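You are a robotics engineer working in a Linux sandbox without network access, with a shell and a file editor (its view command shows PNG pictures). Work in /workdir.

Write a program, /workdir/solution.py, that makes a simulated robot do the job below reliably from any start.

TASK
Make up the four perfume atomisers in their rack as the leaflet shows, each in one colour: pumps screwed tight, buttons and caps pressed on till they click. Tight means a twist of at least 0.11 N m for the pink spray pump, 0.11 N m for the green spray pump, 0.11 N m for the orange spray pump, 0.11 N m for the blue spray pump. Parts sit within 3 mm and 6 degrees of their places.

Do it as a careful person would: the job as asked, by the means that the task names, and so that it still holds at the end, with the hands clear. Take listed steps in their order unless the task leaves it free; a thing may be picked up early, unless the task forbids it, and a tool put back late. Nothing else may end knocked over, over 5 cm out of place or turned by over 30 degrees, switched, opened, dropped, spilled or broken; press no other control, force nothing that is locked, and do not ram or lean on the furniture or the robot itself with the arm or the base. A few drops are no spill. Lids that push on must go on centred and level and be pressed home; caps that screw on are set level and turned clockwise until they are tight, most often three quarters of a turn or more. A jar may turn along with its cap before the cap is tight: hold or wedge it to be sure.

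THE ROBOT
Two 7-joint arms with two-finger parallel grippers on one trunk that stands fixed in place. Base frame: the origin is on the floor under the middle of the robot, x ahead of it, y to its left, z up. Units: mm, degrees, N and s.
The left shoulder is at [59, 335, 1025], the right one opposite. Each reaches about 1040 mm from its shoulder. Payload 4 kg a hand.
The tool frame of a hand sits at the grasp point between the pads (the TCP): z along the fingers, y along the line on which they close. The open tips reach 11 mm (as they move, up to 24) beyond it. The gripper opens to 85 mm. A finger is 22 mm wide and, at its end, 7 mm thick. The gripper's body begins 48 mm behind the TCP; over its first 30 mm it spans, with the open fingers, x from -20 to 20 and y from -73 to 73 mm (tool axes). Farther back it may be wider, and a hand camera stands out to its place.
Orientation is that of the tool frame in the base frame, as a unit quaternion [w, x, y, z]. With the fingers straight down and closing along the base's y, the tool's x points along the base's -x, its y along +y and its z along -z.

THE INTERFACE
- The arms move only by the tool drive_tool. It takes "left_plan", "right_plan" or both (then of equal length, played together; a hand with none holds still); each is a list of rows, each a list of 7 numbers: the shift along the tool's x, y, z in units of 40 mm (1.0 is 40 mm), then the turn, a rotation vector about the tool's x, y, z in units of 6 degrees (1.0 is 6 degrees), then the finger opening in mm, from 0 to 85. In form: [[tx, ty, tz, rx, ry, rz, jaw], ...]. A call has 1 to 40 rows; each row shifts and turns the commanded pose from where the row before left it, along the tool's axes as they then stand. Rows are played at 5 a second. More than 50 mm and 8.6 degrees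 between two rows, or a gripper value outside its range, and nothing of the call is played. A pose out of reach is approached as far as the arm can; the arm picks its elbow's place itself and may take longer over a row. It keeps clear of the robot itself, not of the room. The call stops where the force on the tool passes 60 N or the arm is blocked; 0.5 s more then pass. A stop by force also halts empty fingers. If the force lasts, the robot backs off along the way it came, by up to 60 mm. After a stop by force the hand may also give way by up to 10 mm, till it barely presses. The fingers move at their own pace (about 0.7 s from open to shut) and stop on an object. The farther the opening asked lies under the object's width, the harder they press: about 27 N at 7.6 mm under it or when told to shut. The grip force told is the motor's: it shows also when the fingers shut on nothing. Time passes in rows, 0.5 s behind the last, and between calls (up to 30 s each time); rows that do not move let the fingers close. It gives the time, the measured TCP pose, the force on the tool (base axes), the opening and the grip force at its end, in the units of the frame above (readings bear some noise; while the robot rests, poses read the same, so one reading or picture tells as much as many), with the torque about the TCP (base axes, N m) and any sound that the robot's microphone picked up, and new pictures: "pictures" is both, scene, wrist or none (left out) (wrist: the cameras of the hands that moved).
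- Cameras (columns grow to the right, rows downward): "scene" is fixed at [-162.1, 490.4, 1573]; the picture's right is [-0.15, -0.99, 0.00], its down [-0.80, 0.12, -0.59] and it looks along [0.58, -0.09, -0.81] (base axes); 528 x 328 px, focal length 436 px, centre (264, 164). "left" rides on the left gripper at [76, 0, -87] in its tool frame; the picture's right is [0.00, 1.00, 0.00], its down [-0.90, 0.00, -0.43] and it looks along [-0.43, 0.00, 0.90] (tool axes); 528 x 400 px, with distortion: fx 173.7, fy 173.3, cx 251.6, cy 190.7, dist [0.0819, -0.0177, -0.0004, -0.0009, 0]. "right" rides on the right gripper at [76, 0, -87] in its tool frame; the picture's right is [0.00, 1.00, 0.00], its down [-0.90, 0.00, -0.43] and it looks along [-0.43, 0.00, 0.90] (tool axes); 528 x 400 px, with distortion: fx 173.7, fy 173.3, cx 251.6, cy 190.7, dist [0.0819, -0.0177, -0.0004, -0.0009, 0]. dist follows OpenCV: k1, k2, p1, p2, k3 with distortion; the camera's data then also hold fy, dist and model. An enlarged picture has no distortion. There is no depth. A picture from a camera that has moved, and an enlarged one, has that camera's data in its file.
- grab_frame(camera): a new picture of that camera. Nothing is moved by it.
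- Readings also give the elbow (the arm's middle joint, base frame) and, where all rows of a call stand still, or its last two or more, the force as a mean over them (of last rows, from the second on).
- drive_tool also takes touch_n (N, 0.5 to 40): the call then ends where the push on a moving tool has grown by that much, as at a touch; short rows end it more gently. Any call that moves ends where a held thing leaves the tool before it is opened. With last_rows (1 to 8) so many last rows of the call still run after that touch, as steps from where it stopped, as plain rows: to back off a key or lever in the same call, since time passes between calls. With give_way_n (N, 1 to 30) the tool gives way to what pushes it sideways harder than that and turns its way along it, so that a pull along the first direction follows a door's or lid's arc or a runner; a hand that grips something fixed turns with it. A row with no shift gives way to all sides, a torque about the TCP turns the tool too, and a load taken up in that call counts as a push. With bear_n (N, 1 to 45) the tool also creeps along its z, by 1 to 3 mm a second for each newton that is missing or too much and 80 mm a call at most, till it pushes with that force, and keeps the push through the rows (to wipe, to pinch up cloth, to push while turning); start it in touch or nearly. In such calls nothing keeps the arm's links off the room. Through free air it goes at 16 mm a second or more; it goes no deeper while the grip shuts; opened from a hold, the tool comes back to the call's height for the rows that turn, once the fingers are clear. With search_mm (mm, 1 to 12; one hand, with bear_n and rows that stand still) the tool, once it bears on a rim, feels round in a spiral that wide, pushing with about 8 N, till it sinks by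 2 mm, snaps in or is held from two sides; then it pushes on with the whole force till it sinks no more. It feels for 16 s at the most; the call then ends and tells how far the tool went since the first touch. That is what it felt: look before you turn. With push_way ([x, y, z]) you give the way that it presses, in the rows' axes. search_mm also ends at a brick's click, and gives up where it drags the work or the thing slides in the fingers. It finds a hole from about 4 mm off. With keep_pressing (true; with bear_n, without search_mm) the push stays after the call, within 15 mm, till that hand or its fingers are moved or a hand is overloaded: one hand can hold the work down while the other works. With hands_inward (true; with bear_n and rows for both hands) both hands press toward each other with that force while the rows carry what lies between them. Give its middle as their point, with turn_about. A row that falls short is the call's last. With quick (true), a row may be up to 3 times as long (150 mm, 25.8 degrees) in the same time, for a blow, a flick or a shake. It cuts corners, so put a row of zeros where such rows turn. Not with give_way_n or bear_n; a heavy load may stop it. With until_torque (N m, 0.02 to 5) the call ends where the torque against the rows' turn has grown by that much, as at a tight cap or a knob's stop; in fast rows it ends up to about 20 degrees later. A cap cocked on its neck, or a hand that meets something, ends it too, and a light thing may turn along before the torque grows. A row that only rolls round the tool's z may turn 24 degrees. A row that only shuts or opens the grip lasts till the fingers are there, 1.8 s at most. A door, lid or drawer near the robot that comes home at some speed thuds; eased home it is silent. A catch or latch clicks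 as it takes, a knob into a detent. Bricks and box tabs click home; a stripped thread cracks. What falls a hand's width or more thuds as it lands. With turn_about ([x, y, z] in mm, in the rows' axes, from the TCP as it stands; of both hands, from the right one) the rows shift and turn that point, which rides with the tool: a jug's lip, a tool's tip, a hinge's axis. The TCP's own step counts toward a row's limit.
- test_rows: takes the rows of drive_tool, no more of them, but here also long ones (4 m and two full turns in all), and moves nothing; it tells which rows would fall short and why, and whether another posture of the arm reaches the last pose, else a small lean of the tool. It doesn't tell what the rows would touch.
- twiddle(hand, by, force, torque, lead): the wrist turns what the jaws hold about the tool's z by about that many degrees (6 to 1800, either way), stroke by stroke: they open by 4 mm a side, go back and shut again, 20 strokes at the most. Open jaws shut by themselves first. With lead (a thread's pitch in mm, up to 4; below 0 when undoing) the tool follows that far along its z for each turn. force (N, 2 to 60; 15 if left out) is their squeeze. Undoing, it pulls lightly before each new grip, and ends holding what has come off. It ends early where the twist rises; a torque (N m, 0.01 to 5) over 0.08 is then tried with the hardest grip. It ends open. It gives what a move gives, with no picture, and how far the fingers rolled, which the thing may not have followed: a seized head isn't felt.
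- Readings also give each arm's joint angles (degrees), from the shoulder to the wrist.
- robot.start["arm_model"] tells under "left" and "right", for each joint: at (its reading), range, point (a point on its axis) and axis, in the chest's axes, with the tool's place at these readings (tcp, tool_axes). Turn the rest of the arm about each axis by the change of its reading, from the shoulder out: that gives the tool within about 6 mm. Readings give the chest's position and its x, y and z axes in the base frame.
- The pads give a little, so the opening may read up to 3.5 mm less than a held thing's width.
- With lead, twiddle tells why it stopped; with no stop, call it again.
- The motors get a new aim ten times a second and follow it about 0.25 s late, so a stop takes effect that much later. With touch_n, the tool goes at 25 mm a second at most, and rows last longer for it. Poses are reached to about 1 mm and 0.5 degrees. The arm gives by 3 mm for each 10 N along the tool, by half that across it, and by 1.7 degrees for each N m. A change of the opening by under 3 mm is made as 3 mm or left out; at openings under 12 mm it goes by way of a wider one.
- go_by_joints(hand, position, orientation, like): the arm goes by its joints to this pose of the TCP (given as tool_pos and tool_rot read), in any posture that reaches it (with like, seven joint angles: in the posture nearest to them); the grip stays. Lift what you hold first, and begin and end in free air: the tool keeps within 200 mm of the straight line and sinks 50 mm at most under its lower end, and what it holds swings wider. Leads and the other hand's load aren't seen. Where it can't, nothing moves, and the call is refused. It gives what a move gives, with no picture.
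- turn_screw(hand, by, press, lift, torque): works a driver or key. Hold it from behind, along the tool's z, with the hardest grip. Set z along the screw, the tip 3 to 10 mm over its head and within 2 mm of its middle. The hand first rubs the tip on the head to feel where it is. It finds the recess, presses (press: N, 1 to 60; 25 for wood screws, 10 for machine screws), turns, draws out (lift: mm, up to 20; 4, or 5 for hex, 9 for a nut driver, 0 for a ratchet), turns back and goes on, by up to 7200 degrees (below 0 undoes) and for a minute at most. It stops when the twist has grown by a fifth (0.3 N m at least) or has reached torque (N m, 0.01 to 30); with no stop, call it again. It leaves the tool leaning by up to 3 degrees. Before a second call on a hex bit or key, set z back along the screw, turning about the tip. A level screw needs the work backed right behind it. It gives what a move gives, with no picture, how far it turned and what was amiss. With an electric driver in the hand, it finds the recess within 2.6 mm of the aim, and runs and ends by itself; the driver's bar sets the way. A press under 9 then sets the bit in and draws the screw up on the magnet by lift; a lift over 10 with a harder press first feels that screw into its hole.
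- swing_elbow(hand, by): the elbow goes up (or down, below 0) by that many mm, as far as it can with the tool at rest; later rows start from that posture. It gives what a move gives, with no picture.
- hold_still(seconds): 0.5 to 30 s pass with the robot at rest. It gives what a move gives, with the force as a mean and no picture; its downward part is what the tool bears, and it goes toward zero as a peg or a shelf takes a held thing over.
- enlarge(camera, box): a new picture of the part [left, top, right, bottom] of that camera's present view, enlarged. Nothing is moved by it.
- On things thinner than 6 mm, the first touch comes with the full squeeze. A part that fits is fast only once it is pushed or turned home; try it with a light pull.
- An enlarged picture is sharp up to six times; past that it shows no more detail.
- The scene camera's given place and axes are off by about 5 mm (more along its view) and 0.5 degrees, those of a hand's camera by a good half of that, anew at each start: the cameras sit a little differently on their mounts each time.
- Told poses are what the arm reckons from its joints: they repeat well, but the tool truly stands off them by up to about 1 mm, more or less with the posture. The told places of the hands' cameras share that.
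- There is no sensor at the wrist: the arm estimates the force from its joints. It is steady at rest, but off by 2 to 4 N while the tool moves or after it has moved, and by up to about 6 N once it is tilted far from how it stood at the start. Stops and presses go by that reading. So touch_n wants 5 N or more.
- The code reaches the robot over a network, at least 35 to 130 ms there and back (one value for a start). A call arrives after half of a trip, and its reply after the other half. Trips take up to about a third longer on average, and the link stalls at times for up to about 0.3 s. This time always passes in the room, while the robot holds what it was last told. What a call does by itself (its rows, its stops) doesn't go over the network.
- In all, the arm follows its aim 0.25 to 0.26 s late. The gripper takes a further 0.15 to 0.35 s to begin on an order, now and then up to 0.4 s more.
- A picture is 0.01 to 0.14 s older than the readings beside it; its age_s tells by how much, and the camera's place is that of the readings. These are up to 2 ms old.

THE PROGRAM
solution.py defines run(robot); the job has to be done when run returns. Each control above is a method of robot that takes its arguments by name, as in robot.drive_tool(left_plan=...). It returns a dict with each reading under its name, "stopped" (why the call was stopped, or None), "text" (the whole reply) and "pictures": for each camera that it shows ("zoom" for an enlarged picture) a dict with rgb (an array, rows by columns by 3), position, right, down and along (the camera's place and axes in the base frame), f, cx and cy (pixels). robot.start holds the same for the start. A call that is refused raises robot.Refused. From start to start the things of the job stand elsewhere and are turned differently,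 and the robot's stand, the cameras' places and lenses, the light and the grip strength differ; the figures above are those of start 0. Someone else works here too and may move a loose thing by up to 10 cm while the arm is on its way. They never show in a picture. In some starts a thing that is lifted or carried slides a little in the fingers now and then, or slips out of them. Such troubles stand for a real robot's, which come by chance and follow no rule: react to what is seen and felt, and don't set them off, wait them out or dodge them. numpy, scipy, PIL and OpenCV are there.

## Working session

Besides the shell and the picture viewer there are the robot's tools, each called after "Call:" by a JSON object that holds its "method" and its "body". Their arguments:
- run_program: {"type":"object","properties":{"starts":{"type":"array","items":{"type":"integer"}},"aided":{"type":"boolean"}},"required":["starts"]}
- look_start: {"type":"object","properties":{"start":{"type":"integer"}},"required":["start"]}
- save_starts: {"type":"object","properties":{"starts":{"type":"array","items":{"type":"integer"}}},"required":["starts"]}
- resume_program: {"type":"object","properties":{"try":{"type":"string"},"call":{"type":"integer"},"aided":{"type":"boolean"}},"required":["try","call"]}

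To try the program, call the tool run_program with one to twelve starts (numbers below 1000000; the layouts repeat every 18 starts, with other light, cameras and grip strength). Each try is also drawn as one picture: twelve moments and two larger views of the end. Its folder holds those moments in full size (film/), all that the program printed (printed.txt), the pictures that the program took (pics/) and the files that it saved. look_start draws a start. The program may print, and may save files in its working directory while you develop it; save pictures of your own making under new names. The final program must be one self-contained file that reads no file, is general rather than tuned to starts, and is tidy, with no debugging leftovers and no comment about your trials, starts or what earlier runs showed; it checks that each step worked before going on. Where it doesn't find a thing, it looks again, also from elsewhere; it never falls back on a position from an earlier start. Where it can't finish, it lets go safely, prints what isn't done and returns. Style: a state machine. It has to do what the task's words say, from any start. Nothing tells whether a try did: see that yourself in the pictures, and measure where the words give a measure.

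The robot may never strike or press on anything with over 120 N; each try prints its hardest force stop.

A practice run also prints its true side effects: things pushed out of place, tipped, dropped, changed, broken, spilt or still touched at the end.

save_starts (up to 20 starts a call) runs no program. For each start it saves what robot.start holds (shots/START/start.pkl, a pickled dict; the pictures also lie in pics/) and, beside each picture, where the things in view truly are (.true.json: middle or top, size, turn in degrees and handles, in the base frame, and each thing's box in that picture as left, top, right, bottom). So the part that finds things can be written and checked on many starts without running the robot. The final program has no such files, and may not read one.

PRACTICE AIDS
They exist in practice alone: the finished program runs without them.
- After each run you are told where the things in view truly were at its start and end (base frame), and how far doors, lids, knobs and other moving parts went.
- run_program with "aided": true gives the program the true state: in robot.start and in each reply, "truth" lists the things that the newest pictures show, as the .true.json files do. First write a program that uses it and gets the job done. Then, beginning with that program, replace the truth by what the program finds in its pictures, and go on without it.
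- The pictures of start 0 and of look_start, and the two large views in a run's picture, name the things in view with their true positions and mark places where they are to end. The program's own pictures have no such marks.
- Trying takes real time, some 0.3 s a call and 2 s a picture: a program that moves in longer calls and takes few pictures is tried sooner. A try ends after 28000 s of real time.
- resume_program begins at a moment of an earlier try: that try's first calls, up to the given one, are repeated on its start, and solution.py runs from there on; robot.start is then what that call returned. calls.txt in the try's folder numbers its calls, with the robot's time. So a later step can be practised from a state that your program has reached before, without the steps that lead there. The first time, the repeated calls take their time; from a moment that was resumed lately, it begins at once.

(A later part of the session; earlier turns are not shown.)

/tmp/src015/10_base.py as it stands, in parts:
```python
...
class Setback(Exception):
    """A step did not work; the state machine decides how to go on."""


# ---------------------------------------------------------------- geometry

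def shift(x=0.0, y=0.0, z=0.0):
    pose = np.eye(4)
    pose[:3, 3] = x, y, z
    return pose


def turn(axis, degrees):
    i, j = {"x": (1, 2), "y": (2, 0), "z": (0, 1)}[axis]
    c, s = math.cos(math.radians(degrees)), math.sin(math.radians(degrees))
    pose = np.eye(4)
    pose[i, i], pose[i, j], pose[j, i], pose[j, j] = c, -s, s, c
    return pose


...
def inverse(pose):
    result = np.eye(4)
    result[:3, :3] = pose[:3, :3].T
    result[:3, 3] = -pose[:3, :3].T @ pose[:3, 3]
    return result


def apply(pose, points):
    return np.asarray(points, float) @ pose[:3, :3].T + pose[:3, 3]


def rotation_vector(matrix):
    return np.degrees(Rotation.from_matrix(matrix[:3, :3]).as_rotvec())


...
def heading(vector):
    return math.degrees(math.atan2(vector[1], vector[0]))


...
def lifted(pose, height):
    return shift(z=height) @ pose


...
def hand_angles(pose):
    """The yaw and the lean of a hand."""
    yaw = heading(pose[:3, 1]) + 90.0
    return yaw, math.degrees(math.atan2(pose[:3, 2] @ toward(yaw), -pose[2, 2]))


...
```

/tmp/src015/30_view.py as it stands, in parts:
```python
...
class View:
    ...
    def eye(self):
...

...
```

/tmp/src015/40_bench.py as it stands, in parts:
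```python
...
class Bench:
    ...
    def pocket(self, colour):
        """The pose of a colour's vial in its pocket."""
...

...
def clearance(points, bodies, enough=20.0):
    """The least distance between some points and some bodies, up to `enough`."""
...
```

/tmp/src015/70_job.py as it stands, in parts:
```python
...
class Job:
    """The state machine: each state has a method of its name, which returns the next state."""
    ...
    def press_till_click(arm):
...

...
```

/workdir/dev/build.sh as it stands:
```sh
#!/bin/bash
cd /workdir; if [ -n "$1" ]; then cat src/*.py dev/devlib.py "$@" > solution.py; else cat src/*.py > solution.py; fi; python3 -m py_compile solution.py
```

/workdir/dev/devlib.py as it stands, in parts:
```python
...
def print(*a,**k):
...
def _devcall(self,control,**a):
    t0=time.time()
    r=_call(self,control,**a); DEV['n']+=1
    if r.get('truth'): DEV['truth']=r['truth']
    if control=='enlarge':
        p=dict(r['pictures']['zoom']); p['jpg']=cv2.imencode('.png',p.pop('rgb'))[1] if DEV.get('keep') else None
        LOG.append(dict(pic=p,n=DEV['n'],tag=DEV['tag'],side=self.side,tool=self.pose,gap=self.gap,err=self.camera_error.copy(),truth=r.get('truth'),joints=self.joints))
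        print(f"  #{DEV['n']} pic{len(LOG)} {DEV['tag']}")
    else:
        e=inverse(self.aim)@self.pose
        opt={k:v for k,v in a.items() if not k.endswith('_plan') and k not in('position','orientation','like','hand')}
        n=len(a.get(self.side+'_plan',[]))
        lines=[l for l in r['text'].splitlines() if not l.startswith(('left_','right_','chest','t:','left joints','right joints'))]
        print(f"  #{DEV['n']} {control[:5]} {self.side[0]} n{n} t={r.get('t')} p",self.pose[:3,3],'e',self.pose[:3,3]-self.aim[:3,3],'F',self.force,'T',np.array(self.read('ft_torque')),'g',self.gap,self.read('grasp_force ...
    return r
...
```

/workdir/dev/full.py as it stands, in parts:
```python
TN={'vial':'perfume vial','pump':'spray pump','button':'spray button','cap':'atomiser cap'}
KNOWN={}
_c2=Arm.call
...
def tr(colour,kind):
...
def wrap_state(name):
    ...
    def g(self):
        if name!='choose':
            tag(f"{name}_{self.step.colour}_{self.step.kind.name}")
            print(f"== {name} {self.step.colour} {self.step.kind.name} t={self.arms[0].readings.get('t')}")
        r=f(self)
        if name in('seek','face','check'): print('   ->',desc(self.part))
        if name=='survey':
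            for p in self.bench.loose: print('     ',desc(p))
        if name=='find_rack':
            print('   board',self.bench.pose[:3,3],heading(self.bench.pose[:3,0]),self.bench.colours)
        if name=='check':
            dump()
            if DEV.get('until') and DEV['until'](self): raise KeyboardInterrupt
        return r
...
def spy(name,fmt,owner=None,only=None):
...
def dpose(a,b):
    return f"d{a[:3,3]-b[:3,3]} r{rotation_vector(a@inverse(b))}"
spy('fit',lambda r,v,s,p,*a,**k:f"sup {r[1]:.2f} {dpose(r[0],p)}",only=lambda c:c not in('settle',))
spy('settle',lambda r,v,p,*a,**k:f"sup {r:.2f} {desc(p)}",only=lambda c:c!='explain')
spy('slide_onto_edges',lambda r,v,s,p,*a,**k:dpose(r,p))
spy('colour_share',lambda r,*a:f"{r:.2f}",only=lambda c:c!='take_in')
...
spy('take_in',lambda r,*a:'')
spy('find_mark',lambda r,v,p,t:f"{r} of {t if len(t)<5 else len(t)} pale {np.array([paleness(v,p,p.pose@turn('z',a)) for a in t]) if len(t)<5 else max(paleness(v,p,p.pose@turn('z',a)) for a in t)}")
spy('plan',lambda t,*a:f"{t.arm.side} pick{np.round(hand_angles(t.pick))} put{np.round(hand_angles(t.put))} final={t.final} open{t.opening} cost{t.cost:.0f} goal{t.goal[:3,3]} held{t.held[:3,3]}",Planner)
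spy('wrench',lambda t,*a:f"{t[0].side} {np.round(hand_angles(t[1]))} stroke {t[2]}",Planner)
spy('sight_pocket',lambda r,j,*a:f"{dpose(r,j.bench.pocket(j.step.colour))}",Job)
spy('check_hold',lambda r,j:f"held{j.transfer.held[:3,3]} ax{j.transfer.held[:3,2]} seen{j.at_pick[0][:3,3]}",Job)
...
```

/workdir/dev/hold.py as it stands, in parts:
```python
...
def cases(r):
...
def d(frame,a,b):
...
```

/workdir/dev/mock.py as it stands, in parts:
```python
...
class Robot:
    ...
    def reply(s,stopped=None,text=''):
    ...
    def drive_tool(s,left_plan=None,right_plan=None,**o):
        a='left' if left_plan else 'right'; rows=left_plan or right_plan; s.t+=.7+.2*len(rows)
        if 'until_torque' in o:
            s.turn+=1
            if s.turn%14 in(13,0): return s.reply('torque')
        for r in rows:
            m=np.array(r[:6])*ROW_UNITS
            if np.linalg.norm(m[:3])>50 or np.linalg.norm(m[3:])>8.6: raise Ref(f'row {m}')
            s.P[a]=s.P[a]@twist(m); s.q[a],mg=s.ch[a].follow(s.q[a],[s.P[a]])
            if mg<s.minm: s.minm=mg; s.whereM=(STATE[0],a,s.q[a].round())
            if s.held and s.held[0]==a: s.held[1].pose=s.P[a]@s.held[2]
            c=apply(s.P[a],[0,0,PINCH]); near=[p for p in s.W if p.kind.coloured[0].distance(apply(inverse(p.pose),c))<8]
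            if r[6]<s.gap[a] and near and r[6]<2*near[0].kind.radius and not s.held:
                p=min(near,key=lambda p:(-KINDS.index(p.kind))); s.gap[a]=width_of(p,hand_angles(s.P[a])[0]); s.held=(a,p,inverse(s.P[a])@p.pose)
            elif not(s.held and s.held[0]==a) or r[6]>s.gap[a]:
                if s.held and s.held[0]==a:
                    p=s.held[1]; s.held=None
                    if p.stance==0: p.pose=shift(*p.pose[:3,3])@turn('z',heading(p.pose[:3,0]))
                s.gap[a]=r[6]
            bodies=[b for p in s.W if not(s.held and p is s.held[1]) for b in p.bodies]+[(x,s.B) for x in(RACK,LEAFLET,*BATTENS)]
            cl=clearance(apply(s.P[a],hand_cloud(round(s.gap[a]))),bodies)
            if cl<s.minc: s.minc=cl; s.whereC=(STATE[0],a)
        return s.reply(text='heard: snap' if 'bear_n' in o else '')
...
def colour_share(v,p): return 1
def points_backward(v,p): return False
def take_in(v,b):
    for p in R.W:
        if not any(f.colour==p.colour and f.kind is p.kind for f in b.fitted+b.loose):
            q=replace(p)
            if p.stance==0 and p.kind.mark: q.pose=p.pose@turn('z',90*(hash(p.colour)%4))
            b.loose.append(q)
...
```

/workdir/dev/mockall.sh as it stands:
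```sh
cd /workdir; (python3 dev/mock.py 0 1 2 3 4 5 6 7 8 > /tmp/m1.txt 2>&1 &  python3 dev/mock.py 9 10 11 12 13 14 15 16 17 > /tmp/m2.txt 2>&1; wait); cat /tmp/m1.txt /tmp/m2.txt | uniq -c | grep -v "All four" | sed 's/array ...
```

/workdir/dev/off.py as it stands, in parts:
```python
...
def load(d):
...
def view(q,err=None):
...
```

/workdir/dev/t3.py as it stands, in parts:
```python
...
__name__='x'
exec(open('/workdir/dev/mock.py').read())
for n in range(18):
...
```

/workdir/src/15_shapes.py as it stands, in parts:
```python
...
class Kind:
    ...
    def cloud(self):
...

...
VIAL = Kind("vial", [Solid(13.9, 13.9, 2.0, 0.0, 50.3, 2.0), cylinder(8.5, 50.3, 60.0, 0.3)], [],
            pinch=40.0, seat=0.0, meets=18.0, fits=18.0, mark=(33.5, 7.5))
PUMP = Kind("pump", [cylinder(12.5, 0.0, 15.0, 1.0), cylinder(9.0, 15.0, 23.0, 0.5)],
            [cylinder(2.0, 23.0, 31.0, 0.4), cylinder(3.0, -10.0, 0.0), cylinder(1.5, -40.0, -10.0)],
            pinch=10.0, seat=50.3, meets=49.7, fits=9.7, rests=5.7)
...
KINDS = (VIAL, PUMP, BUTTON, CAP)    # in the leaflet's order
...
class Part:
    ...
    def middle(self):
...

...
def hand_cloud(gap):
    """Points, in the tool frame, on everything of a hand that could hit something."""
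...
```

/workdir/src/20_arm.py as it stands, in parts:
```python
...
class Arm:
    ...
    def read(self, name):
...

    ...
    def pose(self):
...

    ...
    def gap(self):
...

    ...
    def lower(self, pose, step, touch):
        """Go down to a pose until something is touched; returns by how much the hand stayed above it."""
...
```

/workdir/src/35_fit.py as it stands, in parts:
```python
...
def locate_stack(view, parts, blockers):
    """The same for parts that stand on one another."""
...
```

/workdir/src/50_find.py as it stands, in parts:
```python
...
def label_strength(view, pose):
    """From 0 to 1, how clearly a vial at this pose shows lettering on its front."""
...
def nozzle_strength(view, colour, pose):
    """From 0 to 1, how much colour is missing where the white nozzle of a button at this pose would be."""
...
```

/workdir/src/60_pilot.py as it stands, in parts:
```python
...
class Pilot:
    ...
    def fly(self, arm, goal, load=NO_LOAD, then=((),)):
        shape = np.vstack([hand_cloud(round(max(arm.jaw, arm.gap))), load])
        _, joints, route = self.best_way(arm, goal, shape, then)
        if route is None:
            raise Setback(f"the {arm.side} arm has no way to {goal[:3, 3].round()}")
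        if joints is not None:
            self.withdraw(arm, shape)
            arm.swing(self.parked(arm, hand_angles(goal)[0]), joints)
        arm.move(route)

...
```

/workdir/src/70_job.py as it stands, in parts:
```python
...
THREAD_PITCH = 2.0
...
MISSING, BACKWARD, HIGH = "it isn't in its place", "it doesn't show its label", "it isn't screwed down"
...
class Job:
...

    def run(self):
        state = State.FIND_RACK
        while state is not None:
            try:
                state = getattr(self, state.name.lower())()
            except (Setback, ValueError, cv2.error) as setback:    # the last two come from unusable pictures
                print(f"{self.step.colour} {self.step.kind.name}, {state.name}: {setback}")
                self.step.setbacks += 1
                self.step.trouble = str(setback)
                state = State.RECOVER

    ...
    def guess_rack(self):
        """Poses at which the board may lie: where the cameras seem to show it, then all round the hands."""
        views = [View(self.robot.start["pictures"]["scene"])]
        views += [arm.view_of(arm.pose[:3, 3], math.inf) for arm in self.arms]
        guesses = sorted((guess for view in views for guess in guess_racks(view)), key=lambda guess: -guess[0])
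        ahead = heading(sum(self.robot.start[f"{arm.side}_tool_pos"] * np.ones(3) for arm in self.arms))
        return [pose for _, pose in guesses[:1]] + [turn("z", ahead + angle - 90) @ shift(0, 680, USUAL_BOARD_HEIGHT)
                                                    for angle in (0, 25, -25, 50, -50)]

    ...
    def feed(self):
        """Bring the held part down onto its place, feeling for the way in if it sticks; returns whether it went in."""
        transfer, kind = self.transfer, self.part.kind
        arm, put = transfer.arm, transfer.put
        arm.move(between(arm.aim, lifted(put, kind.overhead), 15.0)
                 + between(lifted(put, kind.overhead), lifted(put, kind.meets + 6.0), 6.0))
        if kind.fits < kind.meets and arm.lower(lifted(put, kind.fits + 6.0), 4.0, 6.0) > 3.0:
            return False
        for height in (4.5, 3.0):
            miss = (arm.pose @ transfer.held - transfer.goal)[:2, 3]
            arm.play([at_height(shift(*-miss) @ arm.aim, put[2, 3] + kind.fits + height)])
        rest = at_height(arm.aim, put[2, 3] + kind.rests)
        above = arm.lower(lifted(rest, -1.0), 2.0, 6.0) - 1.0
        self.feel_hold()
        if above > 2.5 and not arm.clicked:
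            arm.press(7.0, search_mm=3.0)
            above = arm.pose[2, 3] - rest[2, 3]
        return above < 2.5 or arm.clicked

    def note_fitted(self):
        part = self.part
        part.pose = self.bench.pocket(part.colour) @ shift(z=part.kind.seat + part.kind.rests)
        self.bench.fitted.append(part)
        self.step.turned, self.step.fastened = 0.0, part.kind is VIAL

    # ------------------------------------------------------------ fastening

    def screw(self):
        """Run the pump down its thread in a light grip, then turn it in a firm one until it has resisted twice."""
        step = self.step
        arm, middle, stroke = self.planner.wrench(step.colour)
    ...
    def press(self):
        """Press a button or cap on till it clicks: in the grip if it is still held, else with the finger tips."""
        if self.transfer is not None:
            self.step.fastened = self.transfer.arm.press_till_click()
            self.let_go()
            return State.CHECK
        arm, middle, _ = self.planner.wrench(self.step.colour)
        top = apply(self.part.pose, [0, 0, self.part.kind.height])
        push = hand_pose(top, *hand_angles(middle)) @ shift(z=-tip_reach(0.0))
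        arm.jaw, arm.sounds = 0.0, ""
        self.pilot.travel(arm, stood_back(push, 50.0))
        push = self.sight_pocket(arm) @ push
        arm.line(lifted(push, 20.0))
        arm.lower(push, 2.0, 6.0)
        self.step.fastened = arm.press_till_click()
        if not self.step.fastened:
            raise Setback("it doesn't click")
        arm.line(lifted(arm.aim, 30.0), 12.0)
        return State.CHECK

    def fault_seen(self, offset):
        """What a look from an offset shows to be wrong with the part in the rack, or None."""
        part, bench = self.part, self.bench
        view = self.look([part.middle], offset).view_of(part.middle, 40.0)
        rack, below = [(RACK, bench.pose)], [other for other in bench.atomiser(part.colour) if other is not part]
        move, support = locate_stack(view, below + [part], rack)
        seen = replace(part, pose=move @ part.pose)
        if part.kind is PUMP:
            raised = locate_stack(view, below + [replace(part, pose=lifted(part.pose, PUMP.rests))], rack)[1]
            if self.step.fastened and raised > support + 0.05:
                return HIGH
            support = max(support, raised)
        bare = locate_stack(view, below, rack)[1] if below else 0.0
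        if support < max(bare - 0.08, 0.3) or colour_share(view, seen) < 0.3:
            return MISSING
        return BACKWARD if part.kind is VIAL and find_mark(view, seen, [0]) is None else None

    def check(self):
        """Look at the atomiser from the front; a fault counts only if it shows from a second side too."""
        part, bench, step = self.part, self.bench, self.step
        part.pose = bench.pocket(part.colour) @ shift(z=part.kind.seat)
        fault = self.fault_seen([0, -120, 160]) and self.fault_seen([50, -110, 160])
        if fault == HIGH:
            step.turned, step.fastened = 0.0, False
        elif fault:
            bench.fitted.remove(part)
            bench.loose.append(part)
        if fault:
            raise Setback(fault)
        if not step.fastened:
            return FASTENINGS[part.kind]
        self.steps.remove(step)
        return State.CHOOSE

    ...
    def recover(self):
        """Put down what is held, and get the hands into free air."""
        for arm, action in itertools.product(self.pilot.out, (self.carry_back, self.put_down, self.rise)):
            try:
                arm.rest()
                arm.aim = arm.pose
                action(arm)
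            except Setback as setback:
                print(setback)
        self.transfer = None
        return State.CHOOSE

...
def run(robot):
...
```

```bash
cd /workdir && python3 - <<'E'
def sub(f,a,b):
    s=open(f).read(); assert s.count(a)==1,(f,a,s.count(a)); open(f,'w').write(s.replace(a,b))
f='src/10_base.py'
sub(f,'''    """A step did not work; the state machine decides how to go on."""
''','''    """A step did not work; the state machine decides how to go on."""


TROUBLES = (Setback, ValueError, cv2.error)    # the last two can come from a picture that shows nothing of use
''')
f='src/70_job.py'
sub(f,"except (Setback, ValueError, cv2.error) as setback:    # the last two come from unusable pictures","except TROUBLES as setback:")
s=open(f).read().replace("except Setback as setback:","except TROUBLES as setback:"); open(f,'w').write(s)
sub(f,'''heading(sum(self.robot.start[f"{arm.side}_tool_pos"] * np.ones(3) for arm in self.arms))''','''heading(np.add(self.robot.start["left_tool_pos"], self.robot.start["right_tool_pos"]))''')
sub(f,'''    def note_fitted(self):
        part = self.part
        part.pose = self.bench.pocket(part.colour) @ shift(z=part.kind.seat + part.kind.rests)
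        self.bench.fitted.append(part)
        self.step.turned, self.step.fastened = 0.0, part.kind is VIAL
''','''    def note_fitted(self):
        self.bench.fitted.append(self.part)
        self.step.turned, self.step.fastened = 0.0, self.part.kind is VIAL
        self.part.pose = self.expected_pose()

    def expected_pose(self):
        """The pose of the present step's part in the rack, by how far it has been fastened."""
        step = self.step
        proud = 0.0 if step.fastened else max(step.kind.rests - THREAD_PITCH * step.turned / 360, 0.0)
        return self.bench.pocket(step.colour) @ shift(z=step.kind.seat + proud)
''')
sub(f,"        if above > 2.5 and not arm.clicked:","        if above > 2.0 and not arm.clicked:")
sub(f,"return above < 2.5 or arm.clicked","return above <= 2.0 or arm.clicked")
sub(f,'''        if part.kind is PUMP:
            raised = locate_stack(view, below + [replace(part, pose=lifted(part.pose, PUMP.rests))], rack)[1]
            if self.step.fastened and raised > support + 0.05:
                return HIGH
            support = max(support, raised)
        bare = locate_stack(view, below, rack)[1] if below else 0.0
        if support < max(bare - 0.08, 0.3) or colour_share(view, seen) < 0.3:
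            return MISSING
''','''        rivals = {MISSING: below}
        if part.kind is PUMP and self.step.fastened:
            rivals[HIGH] = below + [replace(part, pose=lifted(part.pose, PUMP.rests))]
        supports = {fault: locate_stack(view, parts, rack)[1] if parts else 0.0 for fault, parts in rivals.items()}
        if support < max(supports.values()) - 0.07:
            return max(supports, key=supports.get)
        if support < 0.3 or colour_share(view, seen) < 0.3:
            return MISSING
''')
sub(f,"        part.pose = bench.pocket(part.colour) @ shift(z=part.kind.seat)\n        fault =","        part.pose = self.expected_pose()\n        fault =")
sub(f,'''        arm.lower(push, 2.0, 6.0)
        self.step.fastened = arm.press_till_click()
        if not self.step.fastened:
''','''        home = abs(arm.lower(lifted(push, -5.0), 2.0, 6.0) - 5.0) < 3.0    # then it may have clicked unheard
        self.step.fastened = arm.press_till_click() or home
        if not self.step.fastened:
''')

f='dev/devlib.py'
sub(f,"'F',self.force,","'F',np.array(self.read('ft_force')),")
f='dev/full.py'
sub(f,'''print(f"== {name} {self.step.colour} {self.step.kind.name} t={self.arms[0].readings.get('t')}")''','''print(f"== {name} {self.step.colour} {self.step.kind.name} t={self.arms[0].readings.get('t')} wall={time.time()-T0:.0f}")''')
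sub(f,"KNOWN={}","KNOWN={}; T0=time.time()")
sub(f,"if name=='find_rack':","if name=='measure_rack':")
s=open(f).read()
a=s.index("spy('find_mark'"); b=s.index("spy('plan'")
s=s[:a]+'''spy('find_mark',lambda r,v,p,t:f"{r} of {t if len(t)<5 else len(t)} str {np.array([label_strength(v,p.pose@turn('z',a)) for a in t]) if p.kind is VIAL else max([nozzle_strength(v,p.colour,p.pose@turn('z',a)) for a in t],default=0)}")
spy('locate_stack',lambda r,v,ps,b:f"sup {r[1]:.2f} n{len(ps)} top{ps[-1].pose[2,3]:.1f} {dpose(r[0]@ps[0].pose,ps[0].pose)}")
spy('fault_seen',lambda r,*a:f"{r}",Job)
spy('feed',lambda r,j:f"{r} TRUE {[tr(j.step.colour,k) for k in KINDS[:KINDS.index(j.step.kind)+1]][-2:]}",Job)
spy('seen_in_hand',lambda r,v,k,h:f"change {(r-h)[:3,3]} rot{rotation_vector(r@inverse(h))} mid{apply(v.tool@r,[0,0,k.height/2])}")
'''+s[b:]
a=s.index("spy('sight_pocket'"); b=s.index("def run(")
s=s[:a]+'''spy('sight_pocket',lambda r,j,*a:f"d{r[:3,3]}",Job)
spy('check_hold',lambda r,j:f"held{j.transfer.held[:3,3]} TRUE {tr(j.step.colour,j.step.kind)}",Job)
'''+s[b:]
s=s.replace("only=lambda c:c not in('settle',))","only=lambda c:c not in('settle','locate','<genexpr>'))")
s=s.replace("spy('slide_onto_edges',lambda r,v,s,p,*a,**k:dpose(r,p))","spy('slide_onto_edges',lambda r,v,s,p,*a,**k:dpose(r,p),only=lambda c:c!='locate')")
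open(f,'w').write(s)
f='dev/devlib.py'
sub(f,"p['jpg']=cv2.imencode('.png',p.pop('rgb'))[1] if DEV.get('keep') else None","p.pop('rgb')")
f='dev/mock.py'
sub(f,"def take_in(v,b):","""def locate_stack(v,parts,b): return np.eye(4),1
def seen_in_hand(v,k,h): return h
def take_in(v,b):""")
sub(f,"if s.turn%14 in(13,0): return s.reply('torque')","return s.reply('torque')")
E
grep -n "rgb\|keep" dev/devlib.py dev/off.py | cut -c1-200; cat dev/mockall.sh; bash dev/build.sh dev/full.py; time V=1 python3 dev/mock.py 3
```

```text
dev/devlib.py:15:        p=dict(r['pictures']['zoom']); p.pop('rgb')
dev/off.py:21:    if 'rgb' not in p: p['rgb']=np.array(Image.open(q['file']).convert('RGB'))
dev/off.py:30:    im=cv2.resize(v.rgb.astype(np.uint8),None,fx=sc,fy=sc,interpolation=cv2.INTER_CUBIC)
cd /workdir; (python3 dev/mock.py 0 1 2 3 4 5 6 7 8 > /tmp/m1.txt 2>&1 &  python3 dev/mock.py 9 10 11 12 13 14 15 16 17 > /tmp/m2.txt 2>&1; wait); cat /tmp/m1.txt /tmp/m2.txt | uniq -c | grep -v "All four" | sed 's/array([^)]*)//'
   pick pink vial 9 cpu0.2 ('left', True, array([107.,  10.]), array([-45.,  10.]), 44, 5, array([-96.,  38.,  10.]))
   pick green vial 9 cpu0.4 ('left', False, array([44., 10.]), array([101.,  10.]), 44, 107, array([ 133., -103.,   14.]))
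   pick green vial 10 cpu0.5 ('left', False, array([101., -30.]), array([-34.,  60.]), 44, 6, array([108., -86.,   0.]))
   pick green vial 10 cpu0.1 ('left', True, array([56., 10.]), array([45., 10.]), 44, 3, array([-32.,  38.,  10.]))
   pick orange vial 8 cpu0.2 ('left', True, array([67., 10.]), array([-45.,  10.]), 44, 5, array([32., 38., 10.]))
   pick blue vial 27 cpu0.3 ('left', True, array([-12.,  10.]), array([45., 10.]), 44, 4, array([96., 38., 10.]))
   pick pink pump 8 cpu0.7 ('left', True, array([ 0., 10.]), array([40., 10.]), 41, 1, array([-96.,  38.,  60.]))
   pick green pump 8 cpu0.6 ('left', True, array([ 0., 10.]), array([33., 10.]), 41, 1, array([-32.,  38.,  60.]))
   pick orange pump 8 cpu0.4 ('left', True, array([15., 10.]), array([26., 10.]), 41, 1, array([32., 38., 60.]))
   pick blue pump 8 cpu0.3 ('left', True, array([ 0., 10.]), array([20., 10.]), 41, 1, array([96., 38., 60.]))
   pick pink button 10 cpu0.5 ('left', True, array([-43.,  10.]), array([45., 10.]), 29, 5, array([-96.,  38.,  85.]))
   pick green button 9 cpu0.6 ('left', True, array([39., 10.]), array([30., 10.]), 29, 2, array([-32.,  38.,  85.]))
   pick orange button 7 cpu2.6 ('left', True, array([52., 10.]), array([240.,  10.]), 29, 10, array([32., 38., 85.]))
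   pick blue button 8 cpu0.9 ('left', True, array([57., 10.]), array([255.,  10.]), 29, 5, array([96., 38., 85.]))
   pick pink cap 8 cpu1.1 ('left', False, array([-5., 50.]), array([142., -40.]), 41, 3, array([-208.,  -44.,   12.]))
   pick pink cap 11 cpu0.8 ('left', False, array([-38., -30.]), array([ 9., 60.]), 41, 6, array([-217.,   45.,    0.]))
   pick pink cap 7 cpu0.6 ('left', True, array([54., 10.]), array([40., 10.]), 41, 1, array([-96.,  38.,  75.]))
   pick green cap 8 cpu1.0 ('left', True, array([29., 10.]), array([33., 10.]), 41, 1, array([-32.,  38.,  75.]))
   pick orange cap 12 cpu2.8 ('left', True, array([31., 10.]), array([26., 10.]), 41, 1, array([32., 38., 75.]))
   pick blue cap 8 cpu0.5 ('left', True, array([21., 10.]), array([20., 10.]), 41, 2, array([96., 38., 75.]))
All four atomisers are made up.
3 t 1185 cpu 26 margin 9.4 ('check blue pump', 'left', array([ 15.,  19.,  29., 136.,  59.,  -5., -68.])) clear 2.0 ('screw orange pump', 'left') {'pic': 139, 'survey': 1, 'set_down': 4, 'swing': 2}
{'find_rack': 12, 'calibrate': 5, 'measure_rack': 3, 'survey': 11, 'choose': 0, 'seek': 89, 'face': 49, 'pick': 192, 'insert': 208, 'check': 49, 'set_down': 47, 'screw': 480, 'press': 36, 'finish': 3}
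real	0m26.822s
user	0m26.679s
sys	0m0.168s
```

```bash
cd /workdir && python3 - <<'E'
f='dev/mock.py'; s=open(f).read()
s=s.replace("            if cl<s.minc:","""            if s.held and s.held[0]==a:
                h=s.held[1]; cl=min(cl,clearance(apply(h.pose,h.kind.cloud[::2]),[b for p in s.W if p.colour!=h.colour for b in p.bodies]))
            if cl<s.minc:""")
open(f,'w').write(s)
E
time bash dev/mockall.sh
```

```text
      1 0 t 1172 cpu 27 margin 5.2 ('face pink button', 'left', ) clear 2.0 ('screw blue pump', 'left') {'pic': 131, 'survey': 1, 'swing': 6, 'set_down': 2}
      1 1 t 1147 cpu 19 margin 18.7 ('face blue button', 'right', ) clear 1.5 ('screw pink pump', 'right') {'pic': 132, 'swing': 1, 'survey': 1, 'set_down': 1}
      1 2 t 1124 cpu 16 margin 20.9 ('face blue button', 'right', ) clear 2.0 ('screw blue pump', 'right') {'pic': 128, 'swing': 1, 'survey': 1, 'set_down': 1}
      1 3 t 1185 cpu 27 margin 9.4 ('check blue pump', 'left', ) clear 2.0 ('screw orange pump', 'left') {'pic': 139, 'survey': 1, 'set_down': 4, 'swing': 2}
      1 4 t 1156 cpu 21 margin 10.4 ('pick blue button', 'left', ) clear 1.5 ('screw orange pump', 'right') {'pic': 130, 'survey': 1, 'set_down': 1}
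      1 5 t 1154 cpu 20 margin 11.8 ('insert orange vial', 'left', ) clear 1.5 ('screw green pump', 'right') {'pic': 140, 'survey': 1, 'set_down': 2}
      1 6 t 1057 cpu 21 margin 10.1 ('seek pink vial', 'right', ) clear 2.0 ('screw blue pump', 'right') {'pic': 123, 'survey': 1, 'swing': 1}
      1 7 t 1108 cpu 16 margin 16.0 ('face green button', 'left', ) clear -1.3 ('pick orange vial', 'left') {'pic': 125, 'survey': 1}
      1 8 t 1253 cpu 28 margin 9.3 ('face pink button', 'left', ) clear 2.0 ('screw pink pump', 'left') {'pic': 151, 'survey': 1, 'set_down': 5, 'swing': 1}
      1 9 t 1125 cpu 22 margin 9.7 ('face green button', 'left', ) clear 2.0 ('screw pink pump', 'left') {'pic': 132, 'survey': 1, 'swing': 3, 'set_down': 2}
      1 10 t 1068 cpu 34 margin 11.8 ('seek pink vial', 'right', ) clear 2.0 ('screw orange pump', 'right') {'pic': 127, 'survey': 1}
      1 11 t 1220 cpu 25 margin 12.1 ('pick pink button', 'right', ) clear 0.9 ('pick green button', 'right') {'pic': 140, 'survey': 1, 'set_down': 3, 'swing': 2}
      1 12 t 1120 cpu 21 margin 9.9 ('pick pink button', 'right', ) clear 1.5 ('screw pink pump', 'right') {'pic': 133, 'survey': 1, 'set_down': 2}
      1 13 t 1139 cpu 21 margin 19.1 ('face blue button', 'left', ) clear 1.5 ('screw blue pump', 'right') {'pic': 126, 'survey': 1}
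      1 14 t 1146 cpu 22 margin 22.9 ('pick orange cap', 'right', ) clear 1.6 ('screw pink pump', 'right') {'pic': 136, 'survey': 1, 'set_down': 1}
      1 15 t 1177 cpu 18 margin 18.9 ('face green button', 'left', ) clear 1.6 ('screw green pump', 'right') {'pic': 140, 'survey': 1, 'set_down': 3, 'swing': 1}
      1 16 t 1141 cpu 23 margin 16.6 ('face green button', 'left', ) clear 1.5 ('screw pink pump', 'right') {'pic': 134, 'survey': 1, 'set_down': 1}
      1 17 t 1148 cpu 33 margin 11.9 ('seek orange cap', 'right', ) clear 2.0 ('screw pink pump', 'right') {'pic': 138, 'survey': 1, 'set_down': 3, 'swing': 1}
real	3m39.462s
user	6m50.434s
sys	0m0.836s
```

```bash
cd /workdir && cat > /tmp/m7.py <<'E'
import sys; sys.argv=['x']
src=open('/workdir/dev/mock.py').read().replace("if cl<s.minc:","if cl<1: print(STATE[0],round(cl,1),s.P[a][:3,3],np.round(hand_angles(s.P[a])),s.gap[a],bool(s.held),[(str(p),p.middle.round()) for p in s.W if clearance(apply(s.P[a],hand_cloud(round(s.gap[a]))),p.bodies)<1])\n            if cl<s.minc:")
exec(src)
R=Robot(7); TT=Counter(); run(R)
E
python3 /tmp/m7.py | head -20
```

```text
pick orange vial 0.2 [702.32 215.7  846.85] [ 9. 26.] 44.0 False [('pink vial', array([724., 196., 797.]))]
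pick orange vial -1.3 [723.18 211.53 847.45] [16. 24.] 44.0 False [('pink vial', array([724., 196., 797.]))]
All four atomisers are made up.
```

```bash
cd /workdir && python3 - <<'E'
def sub(f,a,b):
    s=open(f).read(); assert s.count(a)==1,(f,a,s.count(a)); open(f,'w').write(s.replace(a,b))
sub('src/60_pilot.py','''        shape = np.vstack([hand_cloud(round(max(arm.jaw, arm.gap))), load])
''','''        openings = {round(opening) for opening in np.linspace(arm.gap, arm.jaw, 3)}    # the fingers move on the way
        shape = np.vstack([*map(hand_cloud, openings), load])
''')
E
python3 /tmp/m7.py | head; bash dev/build.sh dev/full.py; cat > /tmp/t.py <<'E'
exec(open('/workdir/dev/off.py').read())
exec(open('/workdir/dev/hold.py').read().split("def solids_of")[0].split('\n',1)[1])
n=0
for r in ['015_start0','015_start1','015_start3']:
    for h,q,kind,held in cases(r):
        v=view(q); out=seen_in_hand(v,kind,held); d=(v.tool@out-v.tool@held)[:3,3]
        if abs(d[2])>0.3 or np.hypot(*d[:2])>1.5: print(r,h[1:4],d,rotation_vector(out@inverse(held)))
        n+=1
print(n)
L=load('015_start2')
for q in L:
    m=re.fullmatch(r'check_(\w+)_vial',q['tag'])
    if m:
        t=[t for t in q['truth'] or [] if t['name']==f'{m[1]} perfume vial']
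        if t:
            t=t[0]; v=view(q); pose=shift(*t['centre'])@turn('z',t['yaw'])@shift(z=-30); print(q['i'],[round(label_strength(v,pose@turn('z',a)),2) for a in(0,)])
E
python3 /tmp/t.py
```

```text
All four atomisers are made up.
015_start0 ['insert', 'orange', 'vial'] [ 1.4  -0.74 -0.  ] [-0.02  0.    0.09]
015_start1 ['insert', 'green', 'vial'] [-2.07 -0.16 -0.  ] [-0.01 -0.    0.03]
015_start1 ['insert', 'orange', 'vial'] [-2.42 -0.52 -0.  ] [-0.01 -0.    0.03]
015_start1 ['insert', 'orange', 'button'] [-1.92 -0.42  0.  ] [ 0.01  0.   -0.03]
015_start3 ['insert', 'pink', 'button'] [-1.35 -0.78 -0.  ] [ 0.   -0.   -0.01]
015_start3 ['insert', 'blue', 'button'] [-1.02 -1.1  -0.  ] [-0.   -0.    0.02]
50
155 [1.0]
175 [0.0]
176 [1.0]
191 [0.0]
192 [1.0]
```

```bash
cd /workdir && cat >> dev/full.py <<'E'
_rec=Job.recover
def _guard(self):
    DEV['rec']=DEV.get('rec',0)+1
    if DEV['rec']>12 or self.arms[0].readings.get('t',0)>2300: raise KeyboardInterrupt
    return _rec(self)
Job.recover=_guard
E
bash dev/build.sh dev/full.py
```

```text
(no output)
```

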